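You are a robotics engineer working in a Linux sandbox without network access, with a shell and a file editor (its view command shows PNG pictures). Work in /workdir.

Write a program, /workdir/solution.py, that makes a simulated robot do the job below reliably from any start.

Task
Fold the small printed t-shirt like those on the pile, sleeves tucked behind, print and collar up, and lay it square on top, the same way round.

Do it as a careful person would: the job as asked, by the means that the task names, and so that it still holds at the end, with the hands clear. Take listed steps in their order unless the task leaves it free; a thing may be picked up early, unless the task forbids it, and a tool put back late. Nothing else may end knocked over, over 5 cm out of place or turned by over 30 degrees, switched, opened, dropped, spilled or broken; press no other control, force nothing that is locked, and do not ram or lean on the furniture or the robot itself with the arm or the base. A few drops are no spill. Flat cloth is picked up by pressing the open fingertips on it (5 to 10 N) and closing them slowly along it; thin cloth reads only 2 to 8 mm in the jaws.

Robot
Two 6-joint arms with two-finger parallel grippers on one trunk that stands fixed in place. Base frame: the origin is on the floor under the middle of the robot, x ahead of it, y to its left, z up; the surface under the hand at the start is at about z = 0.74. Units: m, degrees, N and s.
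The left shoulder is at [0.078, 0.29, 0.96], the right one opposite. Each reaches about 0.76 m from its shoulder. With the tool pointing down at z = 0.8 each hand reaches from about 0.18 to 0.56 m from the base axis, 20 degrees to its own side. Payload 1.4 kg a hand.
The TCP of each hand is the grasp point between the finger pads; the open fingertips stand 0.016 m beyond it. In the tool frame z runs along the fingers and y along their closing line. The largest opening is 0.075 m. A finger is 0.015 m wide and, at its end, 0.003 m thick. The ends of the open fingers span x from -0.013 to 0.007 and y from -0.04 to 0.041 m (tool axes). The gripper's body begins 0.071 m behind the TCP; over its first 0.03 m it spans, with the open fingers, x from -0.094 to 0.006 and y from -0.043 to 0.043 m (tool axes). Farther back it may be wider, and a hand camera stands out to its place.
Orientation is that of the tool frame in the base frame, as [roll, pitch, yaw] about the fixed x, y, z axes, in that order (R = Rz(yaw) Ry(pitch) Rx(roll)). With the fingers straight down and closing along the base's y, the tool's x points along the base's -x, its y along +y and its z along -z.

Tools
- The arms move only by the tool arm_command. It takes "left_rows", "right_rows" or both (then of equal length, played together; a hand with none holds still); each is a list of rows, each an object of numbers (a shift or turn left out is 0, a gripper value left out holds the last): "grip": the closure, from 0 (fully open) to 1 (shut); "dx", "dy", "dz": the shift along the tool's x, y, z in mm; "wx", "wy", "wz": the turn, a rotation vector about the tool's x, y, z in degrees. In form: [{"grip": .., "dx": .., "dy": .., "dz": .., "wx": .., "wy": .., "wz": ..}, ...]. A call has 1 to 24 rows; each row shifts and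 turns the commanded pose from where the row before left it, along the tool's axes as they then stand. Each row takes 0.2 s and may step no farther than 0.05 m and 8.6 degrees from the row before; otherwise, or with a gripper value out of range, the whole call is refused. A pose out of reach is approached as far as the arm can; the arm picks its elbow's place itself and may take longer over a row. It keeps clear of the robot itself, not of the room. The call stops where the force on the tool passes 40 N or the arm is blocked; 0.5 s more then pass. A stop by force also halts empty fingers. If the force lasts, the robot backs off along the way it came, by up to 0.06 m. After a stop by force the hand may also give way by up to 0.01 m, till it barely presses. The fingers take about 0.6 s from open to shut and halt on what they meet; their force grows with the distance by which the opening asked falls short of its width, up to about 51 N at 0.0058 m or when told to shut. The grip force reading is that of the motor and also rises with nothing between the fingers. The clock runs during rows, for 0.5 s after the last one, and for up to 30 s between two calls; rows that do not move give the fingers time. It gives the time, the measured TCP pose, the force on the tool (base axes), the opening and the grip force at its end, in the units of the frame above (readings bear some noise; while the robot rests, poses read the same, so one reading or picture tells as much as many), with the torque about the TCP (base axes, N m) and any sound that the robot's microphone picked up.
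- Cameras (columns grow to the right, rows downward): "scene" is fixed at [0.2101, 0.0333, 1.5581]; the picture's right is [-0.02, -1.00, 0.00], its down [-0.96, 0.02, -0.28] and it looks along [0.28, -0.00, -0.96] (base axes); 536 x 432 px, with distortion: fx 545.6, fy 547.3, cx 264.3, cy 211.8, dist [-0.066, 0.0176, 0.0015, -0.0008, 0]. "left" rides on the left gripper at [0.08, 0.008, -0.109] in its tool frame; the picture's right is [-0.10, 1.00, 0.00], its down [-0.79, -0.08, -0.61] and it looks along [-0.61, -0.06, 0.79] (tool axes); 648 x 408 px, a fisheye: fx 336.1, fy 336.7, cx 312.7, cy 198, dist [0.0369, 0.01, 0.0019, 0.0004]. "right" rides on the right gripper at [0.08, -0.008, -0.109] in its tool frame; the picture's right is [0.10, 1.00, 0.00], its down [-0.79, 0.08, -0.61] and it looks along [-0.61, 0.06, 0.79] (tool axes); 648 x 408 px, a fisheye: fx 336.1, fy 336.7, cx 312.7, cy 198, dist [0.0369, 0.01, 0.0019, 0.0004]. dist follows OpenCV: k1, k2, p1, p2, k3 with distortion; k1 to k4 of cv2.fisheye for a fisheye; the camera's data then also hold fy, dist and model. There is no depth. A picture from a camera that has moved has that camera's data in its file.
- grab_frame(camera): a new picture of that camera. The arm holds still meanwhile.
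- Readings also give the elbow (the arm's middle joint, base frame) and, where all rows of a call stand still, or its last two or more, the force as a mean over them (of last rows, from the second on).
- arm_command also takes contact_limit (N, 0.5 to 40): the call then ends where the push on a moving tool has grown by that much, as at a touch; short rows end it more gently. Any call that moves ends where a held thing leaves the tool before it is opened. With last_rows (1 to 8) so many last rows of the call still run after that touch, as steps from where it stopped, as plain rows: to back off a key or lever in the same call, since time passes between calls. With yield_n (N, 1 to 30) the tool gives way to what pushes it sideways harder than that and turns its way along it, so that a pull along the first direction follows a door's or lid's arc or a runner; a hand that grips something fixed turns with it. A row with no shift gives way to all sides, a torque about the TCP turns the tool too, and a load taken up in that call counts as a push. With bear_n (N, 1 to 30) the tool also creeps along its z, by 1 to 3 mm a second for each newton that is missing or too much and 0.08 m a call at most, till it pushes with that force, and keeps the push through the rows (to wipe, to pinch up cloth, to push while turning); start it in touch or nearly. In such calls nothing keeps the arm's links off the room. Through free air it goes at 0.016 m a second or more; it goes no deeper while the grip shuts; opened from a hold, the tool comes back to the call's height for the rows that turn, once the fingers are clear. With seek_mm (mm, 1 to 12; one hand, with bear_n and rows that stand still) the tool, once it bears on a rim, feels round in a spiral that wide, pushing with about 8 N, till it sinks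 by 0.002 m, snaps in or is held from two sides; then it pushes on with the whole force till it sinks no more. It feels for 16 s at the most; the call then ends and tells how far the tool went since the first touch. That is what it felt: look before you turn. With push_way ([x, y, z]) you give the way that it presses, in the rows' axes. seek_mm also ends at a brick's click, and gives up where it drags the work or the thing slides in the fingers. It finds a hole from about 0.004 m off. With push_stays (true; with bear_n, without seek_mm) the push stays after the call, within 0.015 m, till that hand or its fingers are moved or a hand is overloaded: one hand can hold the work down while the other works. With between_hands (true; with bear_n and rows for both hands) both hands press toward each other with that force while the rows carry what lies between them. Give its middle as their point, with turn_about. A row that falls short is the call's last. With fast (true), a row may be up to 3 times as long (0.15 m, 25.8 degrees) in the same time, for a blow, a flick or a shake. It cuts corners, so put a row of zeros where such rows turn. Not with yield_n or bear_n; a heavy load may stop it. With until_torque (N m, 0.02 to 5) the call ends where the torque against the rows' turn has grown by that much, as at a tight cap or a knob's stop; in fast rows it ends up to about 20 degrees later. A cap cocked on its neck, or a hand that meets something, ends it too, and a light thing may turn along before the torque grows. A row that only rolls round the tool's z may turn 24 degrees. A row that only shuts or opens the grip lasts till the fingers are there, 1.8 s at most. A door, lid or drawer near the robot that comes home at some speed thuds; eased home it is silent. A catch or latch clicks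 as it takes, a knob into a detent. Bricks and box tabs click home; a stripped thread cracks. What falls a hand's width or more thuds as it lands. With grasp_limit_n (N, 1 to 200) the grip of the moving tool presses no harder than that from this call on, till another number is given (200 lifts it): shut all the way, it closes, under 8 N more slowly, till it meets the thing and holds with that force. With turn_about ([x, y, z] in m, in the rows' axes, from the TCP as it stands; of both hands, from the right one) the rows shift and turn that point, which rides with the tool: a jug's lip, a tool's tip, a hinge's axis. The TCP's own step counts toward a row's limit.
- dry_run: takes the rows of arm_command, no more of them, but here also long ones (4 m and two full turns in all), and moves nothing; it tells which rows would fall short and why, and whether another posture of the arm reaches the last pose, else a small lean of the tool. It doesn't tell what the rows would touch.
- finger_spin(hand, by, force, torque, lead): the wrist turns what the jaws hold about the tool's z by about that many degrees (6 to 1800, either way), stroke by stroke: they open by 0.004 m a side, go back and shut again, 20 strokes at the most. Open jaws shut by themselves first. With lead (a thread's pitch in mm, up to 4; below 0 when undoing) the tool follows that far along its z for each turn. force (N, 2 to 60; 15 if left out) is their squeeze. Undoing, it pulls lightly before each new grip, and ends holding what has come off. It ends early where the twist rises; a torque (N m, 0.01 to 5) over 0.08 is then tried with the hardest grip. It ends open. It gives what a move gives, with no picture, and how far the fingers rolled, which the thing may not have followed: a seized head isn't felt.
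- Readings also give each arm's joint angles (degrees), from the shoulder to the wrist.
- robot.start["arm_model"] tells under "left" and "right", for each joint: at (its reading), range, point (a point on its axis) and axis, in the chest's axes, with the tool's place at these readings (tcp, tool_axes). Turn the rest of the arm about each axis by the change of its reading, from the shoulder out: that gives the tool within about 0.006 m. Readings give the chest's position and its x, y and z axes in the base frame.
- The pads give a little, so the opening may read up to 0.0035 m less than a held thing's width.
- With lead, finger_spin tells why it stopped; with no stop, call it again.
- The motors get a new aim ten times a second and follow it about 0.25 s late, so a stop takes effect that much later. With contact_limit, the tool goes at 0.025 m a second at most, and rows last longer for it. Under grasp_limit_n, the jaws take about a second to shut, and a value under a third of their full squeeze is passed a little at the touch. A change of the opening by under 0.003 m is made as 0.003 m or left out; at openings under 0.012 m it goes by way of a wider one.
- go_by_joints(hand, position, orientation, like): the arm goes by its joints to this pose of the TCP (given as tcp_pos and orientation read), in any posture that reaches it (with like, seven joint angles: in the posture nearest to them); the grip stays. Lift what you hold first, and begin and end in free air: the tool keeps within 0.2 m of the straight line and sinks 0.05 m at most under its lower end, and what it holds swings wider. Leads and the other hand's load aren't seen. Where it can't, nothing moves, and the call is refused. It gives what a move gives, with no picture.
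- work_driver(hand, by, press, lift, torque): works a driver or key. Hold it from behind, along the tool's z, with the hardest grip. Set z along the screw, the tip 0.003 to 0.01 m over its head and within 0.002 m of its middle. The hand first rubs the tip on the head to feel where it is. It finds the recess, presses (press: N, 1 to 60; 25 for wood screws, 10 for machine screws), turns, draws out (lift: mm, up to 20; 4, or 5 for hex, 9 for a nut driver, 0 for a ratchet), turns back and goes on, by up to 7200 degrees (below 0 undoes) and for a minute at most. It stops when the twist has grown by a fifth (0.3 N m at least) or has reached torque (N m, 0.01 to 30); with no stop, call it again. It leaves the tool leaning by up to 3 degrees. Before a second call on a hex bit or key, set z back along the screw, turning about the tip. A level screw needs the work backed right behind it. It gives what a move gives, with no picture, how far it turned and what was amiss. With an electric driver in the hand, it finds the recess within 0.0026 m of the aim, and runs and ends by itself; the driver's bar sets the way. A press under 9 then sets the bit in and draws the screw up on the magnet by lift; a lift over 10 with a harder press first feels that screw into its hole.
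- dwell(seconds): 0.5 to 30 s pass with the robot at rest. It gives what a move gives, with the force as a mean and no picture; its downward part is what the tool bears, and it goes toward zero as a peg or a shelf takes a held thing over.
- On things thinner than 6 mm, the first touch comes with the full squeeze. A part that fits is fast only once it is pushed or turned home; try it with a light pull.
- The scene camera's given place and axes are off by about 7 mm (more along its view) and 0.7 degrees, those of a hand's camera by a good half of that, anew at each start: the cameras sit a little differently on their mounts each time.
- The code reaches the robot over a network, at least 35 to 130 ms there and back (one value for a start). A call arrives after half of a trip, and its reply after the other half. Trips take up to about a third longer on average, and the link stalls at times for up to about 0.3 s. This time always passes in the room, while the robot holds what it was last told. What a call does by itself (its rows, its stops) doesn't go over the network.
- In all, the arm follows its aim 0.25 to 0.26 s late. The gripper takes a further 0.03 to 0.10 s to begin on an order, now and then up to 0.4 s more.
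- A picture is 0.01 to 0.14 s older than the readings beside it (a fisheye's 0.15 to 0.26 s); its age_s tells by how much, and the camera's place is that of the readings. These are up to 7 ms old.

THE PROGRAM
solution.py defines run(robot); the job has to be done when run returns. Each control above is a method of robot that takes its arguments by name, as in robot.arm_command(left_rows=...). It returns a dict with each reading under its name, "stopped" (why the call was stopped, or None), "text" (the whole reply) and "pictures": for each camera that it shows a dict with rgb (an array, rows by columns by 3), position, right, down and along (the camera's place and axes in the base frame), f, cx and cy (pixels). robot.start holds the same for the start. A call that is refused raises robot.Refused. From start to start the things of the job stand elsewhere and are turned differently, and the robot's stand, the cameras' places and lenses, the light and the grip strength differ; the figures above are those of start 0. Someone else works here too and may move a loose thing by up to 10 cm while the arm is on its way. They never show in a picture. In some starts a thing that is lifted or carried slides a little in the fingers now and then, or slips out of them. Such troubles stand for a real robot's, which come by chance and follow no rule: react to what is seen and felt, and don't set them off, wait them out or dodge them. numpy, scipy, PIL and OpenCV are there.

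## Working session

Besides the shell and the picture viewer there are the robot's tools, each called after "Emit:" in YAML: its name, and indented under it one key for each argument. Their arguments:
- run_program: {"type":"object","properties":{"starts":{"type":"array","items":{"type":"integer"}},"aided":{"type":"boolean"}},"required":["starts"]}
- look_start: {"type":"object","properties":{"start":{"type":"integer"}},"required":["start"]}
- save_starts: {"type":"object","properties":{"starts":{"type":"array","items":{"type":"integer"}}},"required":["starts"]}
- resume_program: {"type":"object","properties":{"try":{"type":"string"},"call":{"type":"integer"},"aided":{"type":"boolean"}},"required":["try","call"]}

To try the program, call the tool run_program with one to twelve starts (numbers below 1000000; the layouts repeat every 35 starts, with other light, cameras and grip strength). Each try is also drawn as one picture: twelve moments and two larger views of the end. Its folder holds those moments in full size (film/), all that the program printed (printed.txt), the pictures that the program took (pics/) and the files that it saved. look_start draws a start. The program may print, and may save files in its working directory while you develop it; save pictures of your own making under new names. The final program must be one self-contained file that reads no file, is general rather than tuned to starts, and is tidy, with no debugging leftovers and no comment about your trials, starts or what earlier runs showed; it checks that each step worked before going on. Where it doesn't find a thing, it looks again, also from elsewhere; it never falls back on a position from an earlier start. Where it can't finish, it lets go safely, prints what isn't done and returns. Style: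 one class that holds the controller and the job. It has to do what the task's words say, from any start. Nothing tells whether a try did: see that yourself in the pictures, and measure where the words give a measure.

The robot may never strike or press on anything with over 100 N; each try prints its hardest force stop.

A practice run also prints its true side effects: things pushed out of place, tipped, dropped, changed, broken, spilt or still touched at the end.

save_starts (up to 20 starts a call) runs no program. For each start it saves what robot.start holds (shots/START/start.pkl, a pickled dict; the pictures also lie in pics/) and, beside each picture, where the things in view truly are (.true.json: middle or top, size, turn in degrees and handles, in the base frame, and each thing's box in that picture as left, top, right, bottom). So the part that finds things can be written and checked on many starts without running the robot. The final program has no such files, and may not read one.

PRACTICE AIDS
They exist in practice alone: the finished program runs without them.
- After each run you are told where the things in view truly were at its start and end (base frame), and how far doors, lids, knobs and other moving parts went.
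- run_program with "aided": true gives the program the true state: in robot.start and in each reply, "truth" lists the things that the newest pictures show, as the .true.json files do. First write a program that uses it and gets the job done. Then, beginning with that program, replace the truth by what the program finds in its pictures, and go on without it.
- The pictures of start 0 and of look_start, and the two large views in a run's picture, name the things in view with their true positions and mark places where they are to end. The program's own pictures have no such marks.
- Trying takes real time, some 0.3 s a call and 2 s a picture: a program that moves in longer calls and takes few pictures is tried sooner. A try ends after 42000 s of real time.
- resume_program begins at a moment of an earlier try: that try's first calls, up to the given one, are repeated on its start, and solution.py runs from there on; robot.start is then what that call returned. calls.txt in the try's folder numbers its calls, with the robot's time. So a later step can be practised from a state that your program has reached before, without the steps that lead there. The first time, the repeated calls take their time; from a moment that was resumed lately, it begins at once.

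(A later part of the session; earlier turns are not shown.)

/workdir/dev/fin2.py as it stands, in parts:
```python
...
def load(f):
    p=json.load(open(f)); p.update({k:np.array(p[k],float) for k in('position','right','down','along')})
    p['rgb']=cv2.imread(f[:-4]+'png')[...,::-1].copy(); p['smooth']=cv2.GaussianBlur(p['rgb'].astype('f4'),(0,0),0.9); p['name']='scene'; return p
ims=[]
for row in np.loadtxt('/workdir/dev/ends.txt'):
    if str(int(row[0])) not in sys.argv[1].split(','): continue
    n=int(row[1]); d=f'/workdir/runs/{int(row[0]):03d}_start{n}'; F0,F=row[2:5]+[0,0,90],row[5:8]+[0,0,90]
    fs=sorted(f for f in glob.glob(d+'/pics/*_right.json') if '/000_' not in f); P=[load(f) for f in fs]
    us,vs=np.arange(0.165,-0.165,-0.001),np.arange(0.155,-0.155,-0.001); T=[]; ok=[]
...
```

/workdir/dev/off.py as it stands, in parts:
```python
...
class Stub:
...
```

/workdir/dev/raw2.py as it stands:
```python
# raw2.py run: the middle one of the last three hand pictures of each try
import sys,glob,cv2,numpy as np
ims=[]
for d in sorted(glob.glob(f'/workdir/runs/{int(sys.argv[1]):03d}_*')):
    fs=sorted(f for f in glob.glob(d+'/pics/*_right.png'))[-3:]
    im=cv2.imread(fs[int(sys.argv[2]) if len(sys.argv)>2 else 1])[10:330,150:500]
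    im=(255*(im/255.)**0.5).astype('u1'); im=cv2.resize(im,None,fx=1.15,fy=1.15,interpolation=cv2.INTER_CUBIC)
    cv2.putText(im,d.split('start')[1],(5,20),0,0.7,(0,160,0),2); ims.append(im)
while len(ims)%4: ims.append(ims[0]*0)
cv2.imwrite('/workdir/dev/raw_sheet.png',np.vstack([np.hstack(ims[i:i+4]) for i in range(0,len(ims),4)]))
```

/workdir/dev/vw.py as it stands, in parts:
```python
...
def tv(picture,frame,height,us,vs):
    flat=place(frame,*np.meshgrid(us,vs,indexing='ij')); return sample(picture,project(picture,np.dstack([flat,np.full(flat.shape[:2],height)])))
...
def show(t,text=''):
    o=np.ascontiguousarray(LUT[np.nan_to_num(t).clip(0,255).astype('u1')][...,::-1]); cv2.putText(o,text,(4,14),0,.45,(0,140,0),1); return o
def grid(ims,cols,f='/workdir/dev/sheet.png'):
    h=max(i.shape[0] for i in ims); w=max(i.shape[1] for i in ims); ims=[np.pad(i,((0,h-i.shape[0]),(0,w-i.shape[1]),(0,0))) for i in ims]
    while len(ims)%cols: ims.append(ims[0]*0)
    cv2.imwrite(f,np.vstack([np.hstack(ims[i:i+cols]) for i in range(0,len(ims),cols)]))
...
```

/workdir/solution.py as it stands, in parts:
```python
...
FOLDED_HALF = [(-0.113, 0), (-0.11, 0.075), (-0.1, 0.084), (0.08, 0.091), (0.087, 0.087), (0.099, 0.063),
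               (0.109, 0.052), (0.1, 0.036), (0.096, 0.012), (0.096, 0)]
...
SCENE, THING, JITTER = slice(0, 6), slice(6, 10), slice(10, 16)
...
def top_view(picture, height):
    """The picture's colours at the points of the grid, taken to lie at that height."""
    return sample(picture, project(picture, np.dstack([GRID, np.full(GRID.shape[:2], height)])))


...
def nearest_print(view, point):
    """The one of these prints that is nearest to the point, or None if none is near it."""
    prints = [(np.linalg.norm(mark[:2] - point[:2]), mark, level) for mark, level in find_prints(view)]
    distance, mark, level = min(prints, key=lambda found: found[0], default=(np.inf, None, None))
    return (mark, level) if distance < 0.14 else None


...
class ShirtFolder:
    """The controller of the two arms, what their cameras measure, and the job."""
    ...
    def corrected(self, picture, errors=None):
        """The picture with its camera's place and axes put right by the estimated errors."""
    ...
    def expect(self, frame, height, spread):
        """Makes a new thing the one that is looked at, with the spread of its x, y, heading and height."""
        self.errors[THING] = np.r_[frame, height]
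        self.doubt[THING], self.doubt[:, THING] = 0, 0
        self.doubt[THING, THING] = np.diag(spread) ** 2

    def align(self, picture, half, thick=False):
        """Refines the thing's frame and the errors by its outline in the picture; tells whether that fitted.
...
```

View /workdir/dev/sheet.png

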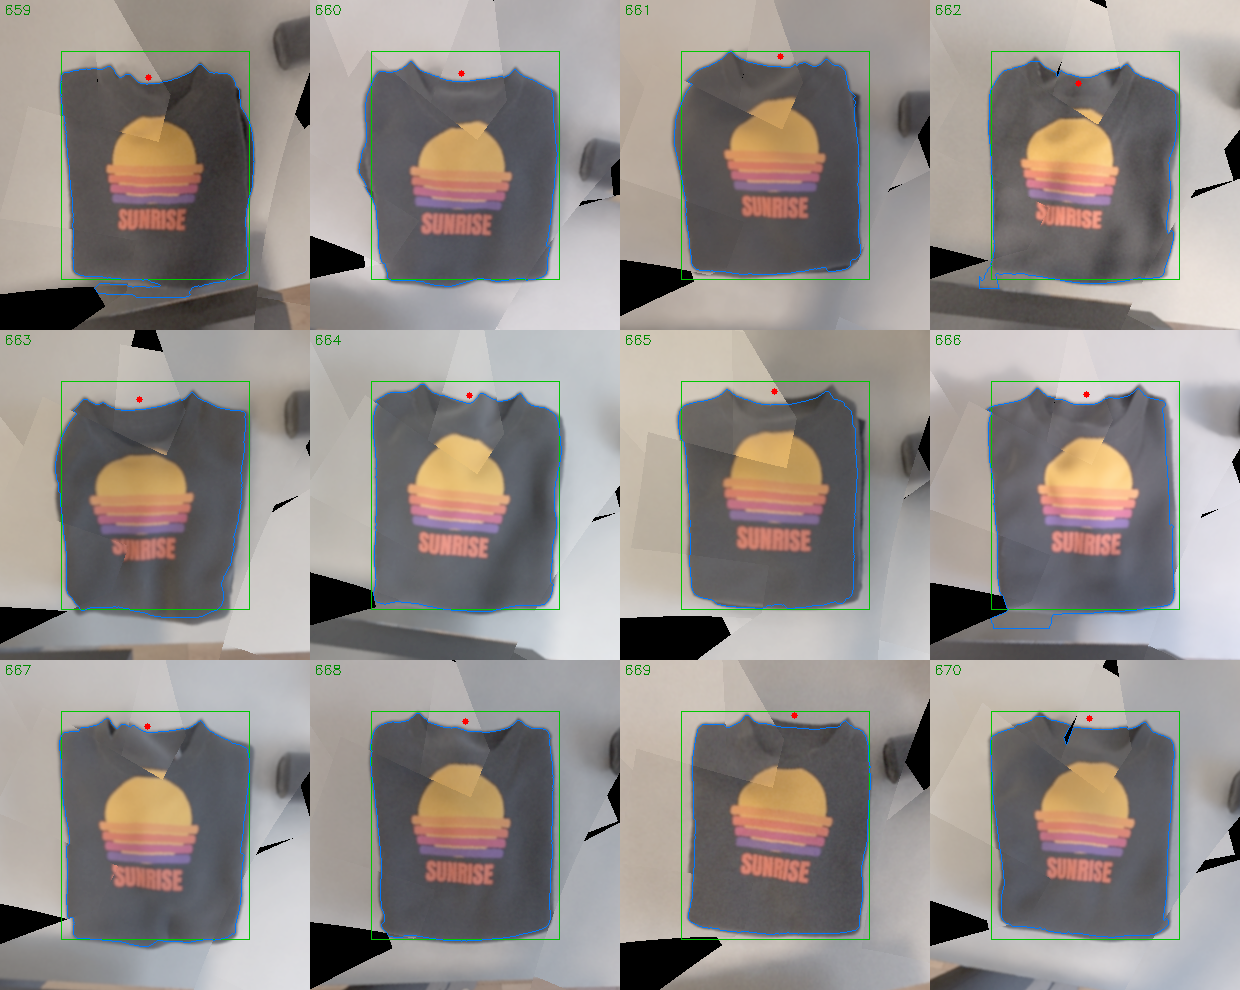

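View /workdir/dev/raw_sheet.png

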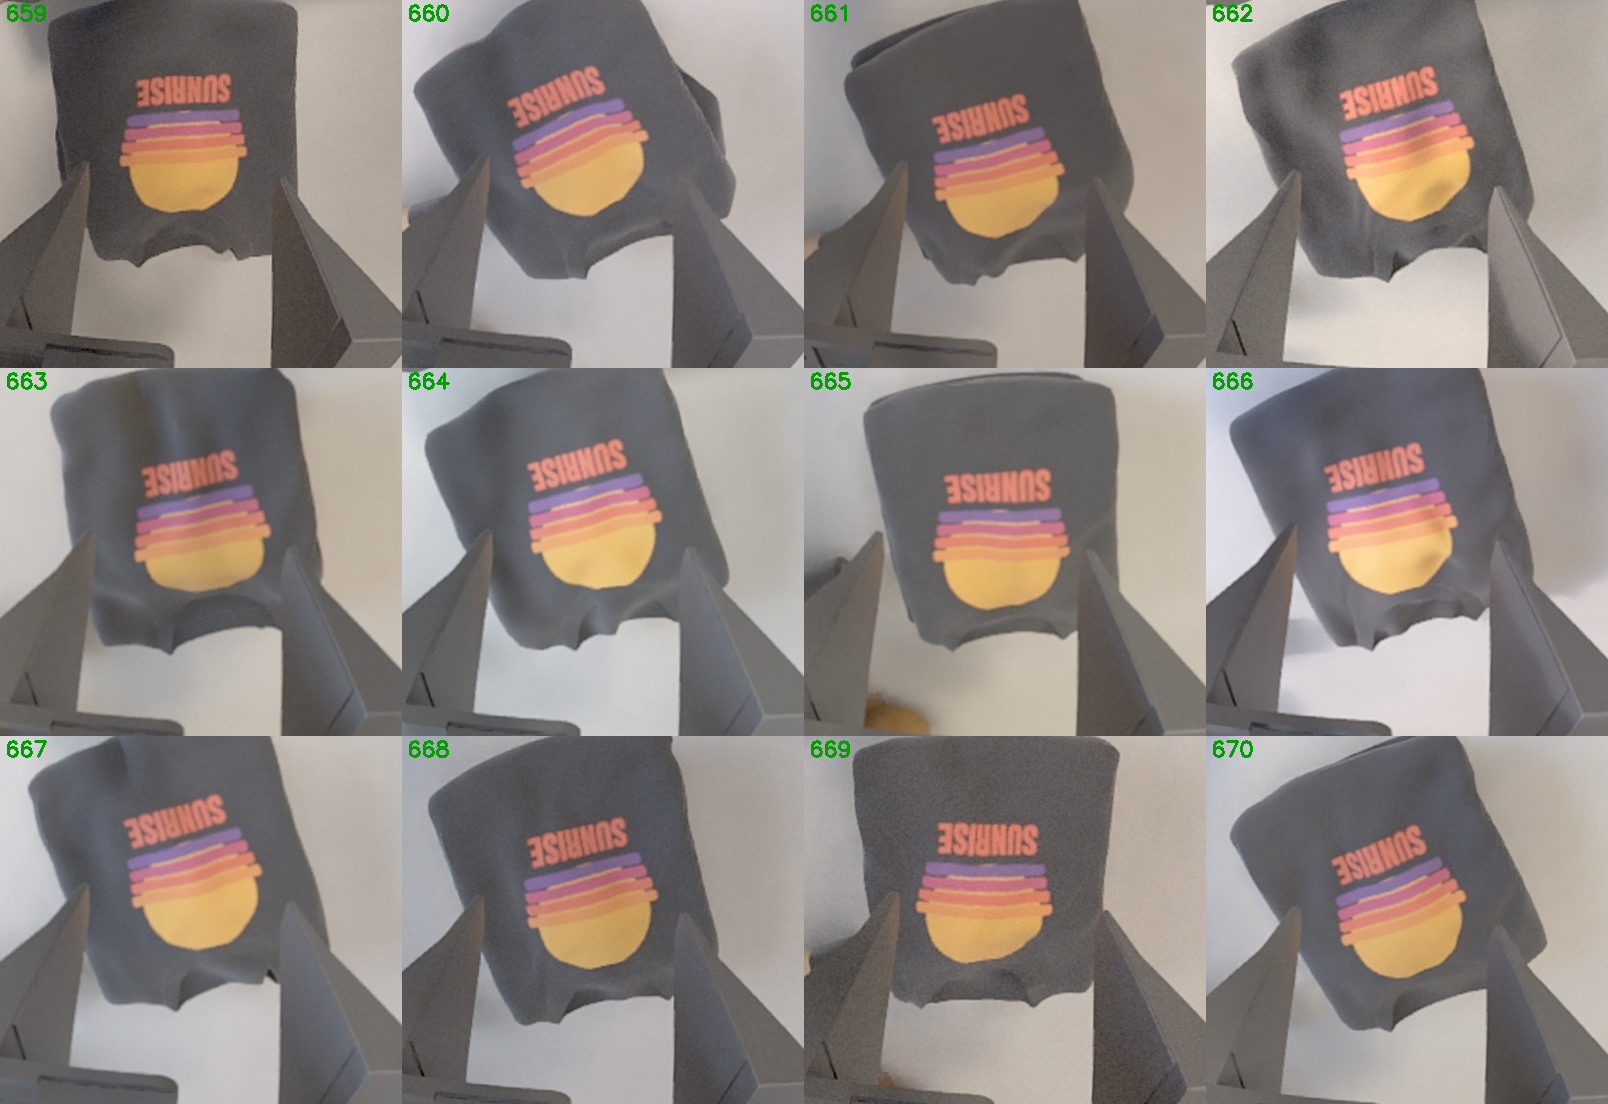

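```bash
cd /workdir && cat > dev/t36.py <<'E'
# the last three hand views of a final-build try, each as a top view at three heights
src=open('/workdir/dev/fin2.py').read()
exec(src[:src.index('ims=[]')])
run,n=map(int,sys.argv[1:3]); row=[r for r in np.loadtxt('/workdir/dev/ends.txt') if r[0]==run and r[1]==n][0]
d=f'/workdir/runs/{run:03d}_start{n}'; F0,F=row[2:5]+[0,0,90],row[5:8]+[0,0,90]
P=[load(f) for f in sorted(f for f in glob.glob(d+'/pics/*_right.json') if '/000_' not in f)]; T=[]
for p in P[-3:]:
    ref=min([q for q in P[7:13] if nearest_print(top_view(q,0.802),F0)],key=lambda q:np.linalg.norm(q['position']-p['position'])+0.2*np.linalg.norm(q['right']-p['right']))
    s=ShirtFolder(Stub(n)); s.doubt[SCENE,SCENE]=np.diag([0.008]*3+[0.06]*3)**2; m=nearest_print(top_view(ref,0.802),F0)
    a,b=np.r_[m[0][:2],0.802]-ref['position'],np.r_[F0[:2],0.802]-ref['position']; s.errors[3:6]=np.cross(a/np.linalg.norm(a),b/np.linalg.norm(b))
    s.expect(F0,0.7915,[0.001,0.001,0.4,0.001]); s.align(ref,FOLDED_HALF,thick=True); T.append(s.corrected(p))
ims=[]
for z in (0.81,0.795):
    for p in T:
        o=show(tv(p,F,z,np.arange(0.14,-0.14,-0.0006),np.arange(0.145,-0.145,-0.0006)),f'{n} z{z}')
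        for w,c in((0,(0,200,0)),(15,(0,0,255))): cv2.rectangle(o,(int((145-94.5-w)/.6),int((140-114.5-w)/.6)),(int((145+94.5+w)/.6),int((140+114.5+w)/.6)),c,1)
        ims.append(o)
grid(ims,3)
E
python3 dev/t36.py 60 660; cmp solution.py solution_060.py && echo same
```

```text
same
```

View /workdir/dev/sheet.png

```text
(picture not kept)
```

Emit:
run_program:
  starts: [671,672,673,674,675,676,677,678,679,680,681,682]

```text
start 671: the program ran to its end; ended at 351 s after 181 calls; force stops 0; side effects: none; picture: runs/061_start671/film.png
truly, at the start (base frame, m): small printed t-shirt middle [0.481, 0.003, 0.742], its own corners (two of the hem, then the upper outer ends) [[0.251, 0.171, 0.742], [0.248, -0.162, 0.742], [0.594, -0.25, 0.743], [0.598, 0.254, 0.743]], the middle of its top edge [0.684, 0.002, 0.742], 100% lying open; folded printed t-shirt middle [0.334, -0.442, 0.792], turned -81.0 degrees; folded printed t-shirt middle [0.34, -0.443, 0.771], turned -80.0 degrees; folded printed t-shirt middle [0.345, -0.436, 0.75], turned -83.0 degrees
truly, at the end (base frame, m): small printed t-shirt middle [0.321, -0.447, 0.815], its own corners (two of the hem, then the upper outer ends) [[0.393, -0.406, 0.807], [0.412, -0.493, 0.809], [0.362, -0.441, 0.816], [0.391, -0.413, 0.81]], the middle of its top edge [0.436, -0.433, 0.804], 28% lying open; folded printed t-shirt middle [0.335, -0.44, 0.792], turned -82.0 degrees; folded printed t-shirt middle [0.342, -0.439, 0.771], turned -80.0 degrees; folded printed t-shirt middle [0.347, -0.439, 0.75], turned -81.0 degrees; banded t-shirt roll middle [0.422, -0.648, 0.76], turned -89.0 degrees
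truly, parts that move: brown carton left bottom flap turns from 90 (shut) to 0 (open) degrees: 0 at the start, 0 to 0 on the way, 0 at the end; brown carton front bottom flap turns from 90 (shut) to 0 (open) degrees: 0 at the start, 0 to 0 on the way, 0 at the end; brown carton left wall turns from 90 (shut) to 0 (open) degrees: 2 at the start, 2 to 2 on the way, 2 at the end; brown carton left top flap turns from 90 (shut) to 0 (open) degrees: 0 at the start, 0 to 0 on the way, 0 at the end; brown carton front top flap turns from 90 (shut) to 0 (open) degrees: 0 at the start, 0 to 0 on the way, 0 at the end
The shirt lies folded on the pile.

start 672: the program ran to its end; ended at 201 s after 111 calls; force stops 0; side effects: none; picture: runs/061_start672/film.png
truly, at the start (base frame, m): small printed t-shirt middle [0.469, 0.03, 0.742], its own corners (two of the hem, then the upper outer ends) [[0.229, 0.185, 0.742], [0.246, -0.148, 0.742], [0.596, -0.216, 0.743], [0.571, 0.288, 0.743]], the middle of its top edge [0.672, 0.041, 0.742], 100% lying open; folded printed t-shirt middle [0.302, -0.384, 0.792], turned -78.0 degrees; folded printed t-shirt middle [0.309, -0.386, 0.771], turned -77.0 degrees; folded printed t-shirt middle [0.313, -0.378, 0.75], turned -79.0 degrees
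truly, at the end (base frame, m): small printed t-shirt middle [0.293, -0.383, 0.814], its own corners (two of the hem, then the upper outer ends) [[0.373, -0.358, 0.807], [0.375, -0.438, 0.808], [0.331, -0.43, 0.812], [0.366, -0.361, 0.812]], the middle of its top edge [0.409, -0.364, 0.804], 29% lying open; folded printed t-shirt middle [0.302, -0.384, 0.792], turned -78.0 degrees; folded printed t-shirt middle [0.309, -0.386, 0.771], turned -77.0 degrees; folded printed t-shirt middle [0.313, -0.378, 0.75], turned -79.0 degrees; banded t-shirt roll middle [0.422, -0.598, 0.76], turned -89.0 degrees
truly, parts that move: brown carton left bottom flap turns from 90 (shut) to 0 (open) degrees: 0 at the start, 0 to 0 on the way, 0 at the end; brown carton front bottom flap turns from 90 (shut) to 0 (open) degrees: 0 at the start, 0 to 0 on the way, 0 at the end; brown carton left wall turns from 90 (shut) to 0 (open) degrees: 2 at the start, 2 to 2 on the way, 2 at the end
The shirt lies folded on the pile.

start 673: the program ran to its end; ended at 298 s after 157 calls; force stops 0; side effects: none; picture: runs/061_start673/film.png
truly, at the start (base frame, m): small printed t-shirt middle [0.445, -0.07, 0.742], its own corners (two of the hem, then the upper outer ends) [[0.204, 0.082, 0.742], [0.225, -0.25, 0.742], [0.575, -0.314, 0.743], [0.544, 0.189, 0.743]], the middle of its top edge [0.648, -0.057, 0.742], 100% lying open; folded printed t-shirt middle [0.438, -0.482, 0.792], turned -88.0 degrees; folded printed t-shirt middle [0.445, -0.487, 0.771], turned -87.0 degrees; folded printed t-shirt middle [0.448, -0.483, 0.75], turned -90.0 degrees
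truly, at the end (base frame, m): small printed t-shirt middle [0.423, -0.481, 0.811], its own corners (two of the hem, then the upper outer ends) [[0.503, -0.386, 0.742], [0.521, -0.524, 0.812], [0.489, -0.531, 0.813], [0.497, -0.442, 0.813]], the middle of its top edge [0.522, -0.49, 0.821], 28% lying open; folded printed t-shirt middle [0.429, -0.496, 0.792], turned -96.0 degrees; folded printed t-shirt middle [0.432, -0.499, 0.771], turned -95.0 degrees; folded printed t-shirt middle [0.437, -0.493, 0.75], turned -92.0 degrees; banded t-shirt roll middle [0.422, -0.698, 0.76], turned -89.0 degrees
truly, parts that move: brown carton left bottom flap turns from 90 (shut) to 0 (open) degrees: 0 at the start, 0 to 0 on the way, 0 at the end; brown carton left wall turns from 90 (shut) to 0 (open) degrees: 2 at the start, 2 to 2 on the way, 2 at the end; brown carton front bottom flap turns from 90 (shut) to 0 (open) degrees: 0 at the start, 0 to 0 on the way, 0 at the end; brown carton left top flap turns from 90 (shut) to 0 (open) degrees: 0 at the start, 0 to 0 on the way, 0 at the end; brown carton front top flap turns from 90 (shut) to 0 (open) degrees: 0 at the start, 0 to 0 on the way, 0 at the end
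The shirt lies folded on the pile.

start 674: the program ran to its end; ended at 216 s after 116 calls; force stops 0; side effects: none; picture: runs/061_start674/film.png
truly, at the start (base frame, m): small printed t-shirt middle [0.441, 0.107, 0.742], its own corners (two of the hem, then the upper outer ends) [[0.22, 0.287, 0.742], [0.2, -0.046, 0.742], [0.541, -0.152, 0.743], [0.57, 0.352, 0.743]], the middle of its top edge [0.644, 0.095, 0.742], 100% lying open; folded printed t-shirt middle [0.306, -0.301, 0.792], turned -87.0 degrees; folded printed t-shirt middle [0.313, -0.304, 0.771], turned -85.0 degrees; folded printed t-shirt middle [0.318, -0.3, 0.75], turned -88.0 degrees
truly, at the end (base frame, m): small printed t-shirt middle [0.288, -0.299, 0.815], its own corners (two of the hem, then the upper outer ends) [[0.381, -0.274, 0.81], [0.376, -0.385, 0.804], [0.33, -0.338, 0.818], [0.35, -0.325, 0.81]], the middle of its top edge [0.4, -0.277, 0.804], 27% lying open; folded printed t-shirt middle [0.306, -0.301, 0.792], turned -86.0 degrees; folded printed t-shirt middle [0.313, -0.304, 0.771], turned -85.0 degrees; folded printed t-shirt middle [0.318, -0.3, 0.75], turned -88.0 degrees; banded t-shirt roll middle [0.422, -0.548, 0.76], turned -89.0 degrees; brown carton left bottom flap middle [0.43, -0.73, 0.748], turned to 0.0 degrees (shut 90.0, open 0.0)
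truly, parts that move: brown carton left bottom flap turns from 90 (shut) to 0 (open) degrees: 0 at the start, 0 to 0 on the way, 0 at the end; brown carton left wall turns from 90 (shut) to 0 (open) degrees: 2 at the start, 2 to 2 on the way, 2 at the end; brown carton front bottom flap turns from 90 (shut) to 0 (open) degrees: 0 at the start, 0 to 0 on the way, 0 at the end
The shirt lies folded on the pile.

start 675: the program ran to its end; ended at 282 s after 147 calls; force stops 0; side effects: none; picture: runs/061_start675/film.png
truly, at the start (base frame, m): small printed t-shirt middle [0.488, -0.069, 0.742], its own corners (two of the hem, then the upper outer ends) [[0.28, 0.127, 0.742], [0.237, -0.204, 0.742], [0.569, -0.334, 0.743], [0.634, 0.166, 0.743]], the middle of its top edge [0.689, -0.095, 0.742], 100% lying open; folded printed t-shirt middle [0.35, -0.481, 0.792], turned -94.0 degrees; folded printed t-shirt middle [0.354, -0.49, 0.771], turned -93.0 degrees; folded printed t-shirt middle [0.359, -0.487, 0.75], turned -96.0 degrees
truly, at the end (base frame, m): small printed t-shirt middle [0.333, -0.486, 0.816], its own corners (two of the hem, then the upper outer ends) [[0.413, -0.463, 0.808], [0.393, -0.542, 0.811], [0.41, -0.499, 0.803], [0.383, -0.467, 0.825]], the middle of its top edge [0.447, -0.483, 0.804], 29% lying open; folded printed t-shirt middle [0.35, -0.484, 0.792], turned -96.0 degrees; folded printed t-shirt middle [0.353, -0.49, 0.771], turned -96.0 degrees; folded printed t-shirt middle [0.355, -0.49, 0.75], turned -96.0 degrees; banded t-shirt roll middle [0.472, -0.698, 0.76], turned -89.0 degrees
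truly, parts that move: brown carton left bottom flap turns from 90 (shut) to 0 (open) degrees: 0 at the start, 0 to 0 on the way, 0 at the end; brown carton front bottom flap turns from 90 (shut) to 0 (open) degrees: 0 at the start, 0 to 0 on the way, 0 at the end; brown carton left wall turns from 90 (shut) to 0 (open) degrees: 2 at the start, 2 to 2 on the way, 2 at the end; brown carton left top flap turns from 90 (shut) to 0 (open) degrees: 0 at the start, 0 to 0 on the way, 0 at the end
The shirt lies folded on the pile.

start 676: the program ran to its end; ended at 284 s after 149 calls; force stops 0; side effects: none; picture: runs/061_start676/film.png
truly, at the start (base frame, m): small printed t-shirt middle [0.451, -0.037, 0.742], its own corners (two of the hem, then the upper outer ends) [[0.232, 0.145, 0.742], [0.209, -0.187, 0.742], [0.548, -0.297, 0.743], [0.583, 0.206, 0.743]], the middle of its top edge [0.653, -0.052, 0.742], 100% lying open; folded printed t-shirt middle [0.34, -0.43, 0.792], turned -92.0 degrees; folded printed t-shirt middle [0.343, -0.438, 0.771], turned -91.0 degrees; folded printed t-shirt middle [0.349, -0.434, 0.75], turned -94.0 degrees
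truly, at the end (base frame, m): small printed t-shirt middle [0.329, -0.436, 0.816], its own corners (two of the hem, then the upper outer ends) [[0.423, -0.395, 0.807], [0.409, -0.449, 0.811], [0.388, -0.414, 0.814], [0.376, -0.42, 0.817]], the middle of its top edge [0.442, -0.449, 0.804], 28% lying open; folded printed t-shirt middle [0.342, -0.438, 0.792], turned -94.0 degrees; folded printed t-shirt middle [0.346, -0.443, 0.771], turned -92.0 degrees; folded printed t-shirt middle [0.35, -0.444, 0.75], turned -94.0 degrees; banded t-shirt roll middle [0.422, -0.648, 0.76], turned -89.0 degrees
truly, parts that move: brown carton left bottom flap turns from 90 (shut) to 0 (open) degrees: 0 at the start, 0 to 0 on the way, 0 at the end; brown carton front bottom flap turns from 90 (shut) to 0 (open) degrees: 0 at the start, 0 to 0 on the way, 0 at the end; brown carton left wall turns from 90 (shut) to 0 (open) degrees: 2 at the start, 2 to 2 on the way, 2 at the end; brown carton left top flap turns from 90 (shut) to 0 (open) degrees: 0 at the start, 0 to 0 on the way, 0 at the end; brown carton front top flap turns from 90 (shut) to 0 (open) degrees: 0 at the start, 0 to 0 on the way, 0 at the end
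The shirt lies folded on the pile.

start 677: the program ran to its end; ended at 240 s after 121 calls; force stops 0; side effects: none; picture: runs/061_start677/film.png
truly, at the start (base frame, m): small printed t-shirt middle [0.424, 0.01, 0.742], its own corners (two of the hem, then the upper outer ends) [[0.201, 0.187, 0.742], [0.185, -0.145, 0.742], [0.526, -0.248, 0.743], [0.551, 0.256, 0.743]], the middle of its top edge [0.627, 0.0, 0.742], 100% lying open; folded printed t-shirt middle [0.345, -0.372, 0.792], turned -77.0 degrees; folded printed t-shirt middle [0.351, -0.374, 0.771], turned -76.0 degrees; folded printed t-shirt middle [0.356, -0.366, 0.75], turned -79.0 degrees
truly, at the end (base frame, m): small printed t-shirt middle [0.325, -0.373, 0.816], its own corners (two of the hem, then the upper outer ends) [[0.393, -0.327, 0.805], [0.445, -0.422, 0.809], [0.353, -0.386, 0.83], [0.399, -0.355, 0.817]], the middle of its top edge [0.436, -0.353, 0.804], 28% lying open; folded printed t-shirt middle [0.345, -0.372, 0.792], turned -77.0 degrees; folded printed t-shirt middle [0.351, -0.374, 0.771], turned -76.0 degrees; folded printed t-shirt middle [0.356, -0.366, 0.75], turned -79.0 degrees; banded t-shirt roll middle [0.422, -0.598, 0.76], turned -89.0 degrees
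truly, parts that move: brown carton left bottom flap turns from 90 (shut) to 0 (open) degrees: 0 at the start, 0 to 0 on the way, 0 at the end; brown carton left wall turns from 90 (shut) to 0 (open) degrees: 2 at the start, 2 to 2 on the way, 2 at the end; brown carton front bottom flap turns from 90 (shut) to 0 (open) degrees: 0 at the start, 0 to 0 on the way, 0 at the end; brown carton left top flap turns from 90 (shut) to 0 (open) degrees: 0 at the start, 0 to 0 on the way, 0 at the end
The shirt lies folded on the pile.

start 678: the program ran to its end; ended at 236 s after 128 calls; force stops 0; side effects: none; picture: runs/061_start678/film.png
truly, at the start (base frame, m): small printed t-shirt middle [0.478, 0.087, 0.742], its own corners (two of the hem, then the upper outer ends) [[0.239, 0.243, 0.742], [0.254, -0.089, 0.742], [0.604, -0.159, 0.743], [0.581, 0.345, 0.743]], the middle of its top edge [0.681, 0.097, 0.742], 100% lying open; folded printed t-shirt middle [0.378, -0.337, 0.792], turned -80.0 degrees; folded printed t-shirt middle [0.384, -0.338, 0.771], turned -78.0 degrees; folded printed t-shirt middle [0.389, -0.33, 0.75], turned -81.0 degrees
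truly, at the end (base frame, m): small printed t-shirt middle [0.364, -0.335, 0.816], its own corners (two of the hem, then the upper outer ends) [[0.442, -0.293, 0.806], [0.464, -0.369, 0.809], [0.383, -0.319, 0.826], [0.416, -0.297, 0.813]], the middle of its top edge [0.478, -0.309, 0.804], 27% lying open; folded printed t-shirt middle [0.378, -0.337, 0.792], turned -80.0 degrees; folded printed t-shirt middle [0.384, -0.338, 0.771], turned -78.0 degrees; folded printed t-shirt middle [0.389, -0.33, 0.75], turned -81.0 degrees; banded t-shirt roll middle [0.472, -0.548, 0.76], turned -89.0 degrees
truly, parts that move: brown carton left bottom flap turns from 90 (shut) to 0 (open) degrees: 0 at the start, 0 to 0 on the way, 0 at the end; brown carton left wall turns from 90 (shut) to 0 (open) degrees: 2 at the start, 2 to 2 on the way, 2 at the end; brown carton front bottom flap turns from 90 (shut) to 0 (open) degrees: 0 at the start, 0 to 0 on the way, 0 at the end; brown carton left top flap turns from 90 (shut) to 0 (open) degrees: 0 at the start, 0 to 0 on the way, 0 at the end; brown carton front top flap turns from 90 (shut) to 0 (open) degrees: 0 at the start, 0 to 0 on the way, 0 at the end
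The shirt lies folded on the pile.

start 679: the program ran to its end; ended at 312 s after 157 calls; force stops 0; side effects: none; picture: runs/061_start679/film.png
truly, at the start (base frame, m): small printed t-shirt middle [0.53, -0.073, 0.742], its own corners (two of the hem, then the upper outer ends) [[0.309, 0.107, 0.742], [0.289, -0.226, 0.742], [0.63, -0.332, 0.743], [0.659, 0.172, 0.743]], the middle of its top edge [0.733, -0.085, 0.742], 100% lying open; folded printed t-shirt middle [0.423, -0.48, 0.792], turned -86.0 degrees; folded printed t-shirt middle [0.43, -0.483, 0.771], turned -85.0 degrees; folded printed t-shirt middle [0.435, -0.478, 0.75], turned -87.0 degrees
truly, at the end (base frame, m): small printed t-shirt middle [0.415, -0.478, 0.815], its own corners (two of the hem, then the upper outer ends) [[0.498, -0.415, 0.812], [0.499, -0.528, 0.81], [0.492, -0.489, 0.809], [0.477, -0.467, 0.818]], the middle of its top edge [0.526, -0.464, 0.804], 30% lying open; folded printed t-shirt middle [0.422, -0.481, 0.792], turned -85.0 degrees; folded printed t-shirt middle [0.43, -0.478, 0.771], turned -85.0 degrees; folded printed t-shirt middle [0.433, -0.476, 0.75], turned -85.0 degrees; banded t-shirt roll middle [0.472, -0.698, 0.76], turned -89.0 degrees
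truly, parts that move: brown carton left bottom flap turns from 90 (shut) to 0 (open) degrees: 0 at the start, 0 to 0 on the way, 0 at the end; brown carton left wall turns from 90 (shut) to 0 (open) degrees: 2 at the start, 2 to 2 on the way, 2 at the end; brown carton front bottom flap turns from 90 (shut) to 0 (open) degrees: 0 at the start, 0 to 0 on the way, 0 at the end; brown carton left top flap turns from 90 (shut) to 0 (open) degrees: 0 at the start, 0 to 0 on the way, 0 at the end; brown carton front top flap turns from 90 (shut) to 0 (open) degrees: 0 at the start, 0 to 0 on the way, 0 at the end
The shirt lies folded on the pile.

start 680: the program ran to its end; ended at 221 s after 111 calls; force stops 0; side effects: none; picture: runs/061_start680/film.png
truly, at the start (base frame, m): small printed t-shirt middle [0.479, 0.006, 0.742], its own corners (two of the hem, then the upper outer ends) [[0.255, 0.182, 0.742], [0.241, -0.151, 0.742], [0.583, -0.251, 0.743], [0.604, 0.253, 0.743]], the middle of its top edge [0.682, -0.003, 0.742], 100% lying open; folded printed t-shirt middle [0.308, -0.38, 0.792], turned -95.0 degrees; folded printed t-shirt middle [0.311, -0.391, 0.771], turned -94.0 degrees; folded printed t-shirt middle [0.317, -0.387, 0.75], turned -97.0 degrees
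truly, at the end (base frame, m): small printed t-shirt middle [0.289, -0.38, 0.815], its own corners (two of the hem, then the upper outer ends) [[0.352, -0.367, 0.804], [0.372, -0.462, 0.817], [0.333, -0.39, 0.818], [0.356, -0.37, 0.816]], the middle of its top edge [0.398, -0.379, 0.81], 27% lying open; folded printed t-shirt middle [0.308, -0.38, 0.792], turned -95.0 degrees; folded printed t-shirt middle [0.311, -0.391, 0.771], turned -94.0 degrees; folded printed t-shirt middle [0.317, -0.387, 0.75], turned -97.0 degrees; banded t-shirt roll middle [0.422, -0.598, 0.76], turned -89.0 degrees
truly, parts that move: brown carton left bottom flap turns from 90 (shut) to 0 (open) degrees: 0 at the start, 0 to 0 on the way, 0 at the end; brown carton front bottom flap turns from 90 (shut) to 0 (open) degrees: 0 at the start, 0 to 0 on the way, 0 at the end; brown carton left wall turns from 90 (shut) to 0 (open) degrees: 2 at the start, 2 to 2 on the way, 2 at the end
The shirt lies folded on the pile.

start 681: the program ran to its end; ended at 286 s after 154 calls; force stops 0; side effects: none; picture: runs/061_start681/film.png
truly, at the start (base frame, m): small printed t-shirt middle [0.503, 0.041, 0.742], its own corners (two of the hem, then the upper outer ends) [[0.263, 0.196, 0.742], [0.28, -0.137, 0.742], [0.63, -0.205, 0.743], [0.605, 0.299, 0.743]], the middle of its top edge [0.706, 0.052, 0.742], 100% lying open; folded printed t-shirt middle [0.351, -0.365, 0.792], turned -99.0 degrees; folded printed t-shirt middle [0.353, -0.378, 0.771], turned -98.0 degrees; folded printed t-shirt middle [0.359, -0.374, 0.75], turned -101.0 degrees
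truly, at the end (base frame, m): small printed t-shirt middle [0.347, -0.36, 0.816], its own corners (two of the hem, then the upper outer ends) [[0.409, -0.353, 0.804], [0.409, -0.436, 0.807], [0.382, -0.403, 0.816], [0.401, -0.391, 0.812]], the middle of its top edge [0.461, -0.385, 0.804], 28% lying open; folded printed t-shirt middle [0.354, -0.364, 0.792], turned -101.0 degrees; folded printed t-shirt middle [0.356, -0.375, 0.771], turned -99.0 degrees; folded printed t-shirt middle [0.361, -0.376, 0.75], turned -101.0 degrees; banded t-shirt roll middle [0.422, -0.598, 0.76], turned -89.0 degrees
truly, parts that move: brown carton left bottom flap turns from 90 (shut) to 0 (open) degrees: 0 at the start, 0 to 0 on the way, 0 at the end; brown carton front bottom flap turns from 90 (shut) to 0 (open) degrees: 0 at the start, 0 to 0 on the way, 0 at the end; brown carton left wall turns from 90 (shut) to 0 (open) degrees: 2 at the start, 2 to 2 on the way, 2 at the end; brown carton left top flap turns from 90 (shut) to 0 (open) degrees: 0 at the start, 0 to 0 on the way, 0 at the end; brown carton front top flap turns from 90 (shut) to 0 (open) degrees: 0 at the start, 0 to 0 on the way, 0 at the end
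The shirt lies folded on the pile.

start 682: the program ran to its end; ended at 216 s after 116 calls; force stops 0; side effects: none; picture: runs/061_start682/film.png
truly, at the start (base frame, m): small printed t-shirt middle [0.477, 0.105, 0.742], its own corners (two of the hem, then the upper outer ends) [[0.253, 0.281, 0.742], [0.239, -0.051, 0.742], [0.579, -0.152, 0.743], [0.603, 0.352, 0.743]], the middle of its top edge [0.68, 0.096, 0.742], 100% lying open; folded printed t-shirt middle [0.415, -0.333, 0.792], turned -85.0 degrees; folded printed t-shirt middle [0.421, -0.336, 0.771], turned -84.0 degrees; folded printed t-shirt middle [0.427, -0.331, 0.75], turned -87.0 degrees
truly, at the end (base frame, m): small printed t-shirt middle [0.402, -0.332, 0.815], its own corners (two of the hem, then the upper outer ends) [[0.465, -0.272, 0.804], [0.497, -0.391, 0.808], [0.432, -0.349, 0.816], [0.446, -0.331, 0.809]], the middle of its top edge [0.509, -0.319, 0.804], 27% lying open; folded printed t-shirt middle [0.415, -0.333, 0.792], turned -85.0 degrees; folded printed t-shirt middle [0.421, -0.336, 0.771], turned -84.0 degrees; folded printed t-shirt middle [0.427, -0.331, 0.75], turned -87.0 degrees; banded t-shirt roll middle [0.472, -0.548, 0.76], turned -89.0 degrees
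truly, parts that move: brown carton left bottom flap turns from 90 (shut) to 0 (open) degrees: 0 at the start, 0 to 0 on the way, 0 at the end; brown carton left wall turns from 90 (shut) to 0 (open) degrees: 2 at the start, 2 to 2 on the way, 2 at the end; brown carton front bottom flap turns from 90 (shut) to 0 (open) degrees: 0 at the start, 0 to 0 on the way, 0 at the end; brown carton left top flap turns from 90 (shut) to 0 (open) degrees: 0 at the start, 0 to 0 on the way, 0 at the end; brown carton front top flap turns from 90 (shut) to 0 (open) degrees: 0 at the start, 0 to 0 on the way, 0 at the end
The shirt lies folded on the pile.
```

```bash
cd /workdir; grep -q '^61 ' dev/ends.txt || cat >> dev/ends.txt <<'E'
61 671 0.334 -0.442 -81  0.335 -0.44 -82  0.321 -0.447 0.815  0.436 -0.433 0.804
61 672 0.302 -0.384 -78  0.302 -0.384 -78  0.293 -0.383 0.814  0.409 -0.364 0.804
61 673 0.438 -0.482 -88  0.429 -0.496 -96  0.423 -0.481 0.811  0.522 -0.49 0.821
61 674 0.306 -0.301 -87  0.306 -0.301 -86  0.288 -0.299 0.815  0.4 -0.277 0.804
61 675 0.35 -0.481 -94  0.35 -0.484 -96  0.333 -0.486 0.816  0.447 -0.483 0.804
61 676 0.34 -0.43 -92  0.342 -0.438 -94  0.329 -0.436 0.816  0.442 -0.449 0.804
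61 677 0.345 -0.372 -77  0.345 -0.372 -77  0.325 -0.373 0.816  0.436 -0.353 0.804
61 678 0.378 -0.337 -80  0.378 -0.337 -80  0.364 -0.335 0.816  0.478 -0.309 0.804
61 679 0.423 -0.48 -86  0.422 -0.481 -85  0.415 -0.478 0.815  0.526 -0.464 0.804
61 680 0.308 -0.38 -95  0.308 -0.38 -95  0.289 -0.38 0.815  0.398 -0.379 0.81
61 681 0.351 -0.365 -99  0.354 -0.364 -101  0.347 -0.36 0.816  0.461 -0.385 0.804
61 682 0.415 -0.333 -85  0.415 -0.333 -85  0.402 -0.332 0.815  0.509 -0.319 0.804
E
python3 dev/fin2.py 61; python3 dev/raw2.py 61 0; awk '{print $1,$2,$4}' runs/061_start673/calls.txt | sed -n 68,112p | tr '\n' ';'
```

```text
671 [True, True, True] u -118..108 v -101..90 size 227 x 192 widths [168. 179. 179. 188. 175.] true middle [-15.  -5.] neck [101.  -7.] pile moved 2
672 [True, True, True] u -118..116 v -93..95 size 235 x 189 widths [173. 182. 177. 178. 177.] true middle [-9.  3.] neck [109.  -3.] pile moved 0
673 [True, True, True] u -116..104 v -102..113 size 221 x 216 widths [175. 194. 204. 208. 182.] true middle [-8. 14.] neck [92. 16.] pile moved 16
674 [True, True, False] u -127..102 v -97..99 size 230 x 197 widths [175. 181. 186. 187. 174.] true middle [-18.   3.] neck [95. 17.] pile moved 0
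675 [True, True, True] u -123..104 v -105..92 size 228 x 198 widths [167. 174. 179. 189. 194.] true middle [-17.  -4.] neck [96. 11.] pile moved 3
676 [True, True, True] u -118..104 v -99..91 size 223 x 191 widths [166. 175. 179. 190. 190.] true middle [-13.   1.] neck [101.  -4.] pile moved 8
677 [True, True, True] u -117..99 v -93..97 size 217 x 191 widths [149. 172. 183. 190. 186.] true middle [-20.   4.] neck [93. -2.] pile moved 0
678 [True, True, True] u -120..108 v -95..89 size 229 x 185 widths [168. 172. 174. 181. 183.] true middle [-13.   4.] neck [103.  10.] pile moved 0
679 [True, True, True] u -115..109 v -100..105 size 225 x 206 widths [174. 181. 193. 201. 200.] true middle [-7.  4.] neck [105.   8.] pile moved 1
680 [True, True, True] u -125..93 v -101..92 size 219 x 194 widths [179. 180. 184. 186. 187.] true middle [-19.  -2.] neck [90.  9.] pile moved 0
681 [True, True, True] u -113..114 v -92..91 size 228 x 184 widths [175. 174. 179. 178. 176.] true middle [-8.  3.] neck [109.  -0.] pile moved 3
682 [True, True, True] u -120..103 v -101..104 size 224 x 206 widths [166. 172. 186. 202. 197.] true middle [-13.   2.] neck [95.  6.] pile moved 0
68 108.2 arm_command;69 112.3 arm_command;70 112.3 grab_frame;71 115.6 arm_command;72 115.7 grab_frame;73 118.6 arm_command;74 118.6 grab_frame;75 122.1 arm_command;76 122.2 grab_frame;77 125.3 arm_command;78 130.3 arm_command;79 134.3 arm_command;80 138.3 arm_command;81 140.1 arm_command;82 140.1 grab_frame;83 142.8 arm_command;84 142.8 grab_frame;85 146.6 arm_command;86 146.6 grab_frame;87 149.8 arm_command;88 149.9 grab_frame;89 154.2 arm_command;90 155.8 arm_command;91 156.8 arm_command;92 157.8 arm_command;93 160.0 arm_command;94 161.1 arm_command;95 162.7 arm_command;96 163.7 arm_command;97 164.7 arm_command;98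 166.6 arm_command;99 170.0 arm_command;100 173.0 arm_command;101 175.4 arm_command;102 177.6 arm_command;103 178.5 arm_command;104 183.7 arm_command;105 186.7 arm_command;106 186.7 grab_frame;107 189.5 arm_command;108 189.6 grab_frame;109 193.2 arm_command;110 193.3 grab_frame;111 196.3 arm_command;112 198.1 arm_command;
```

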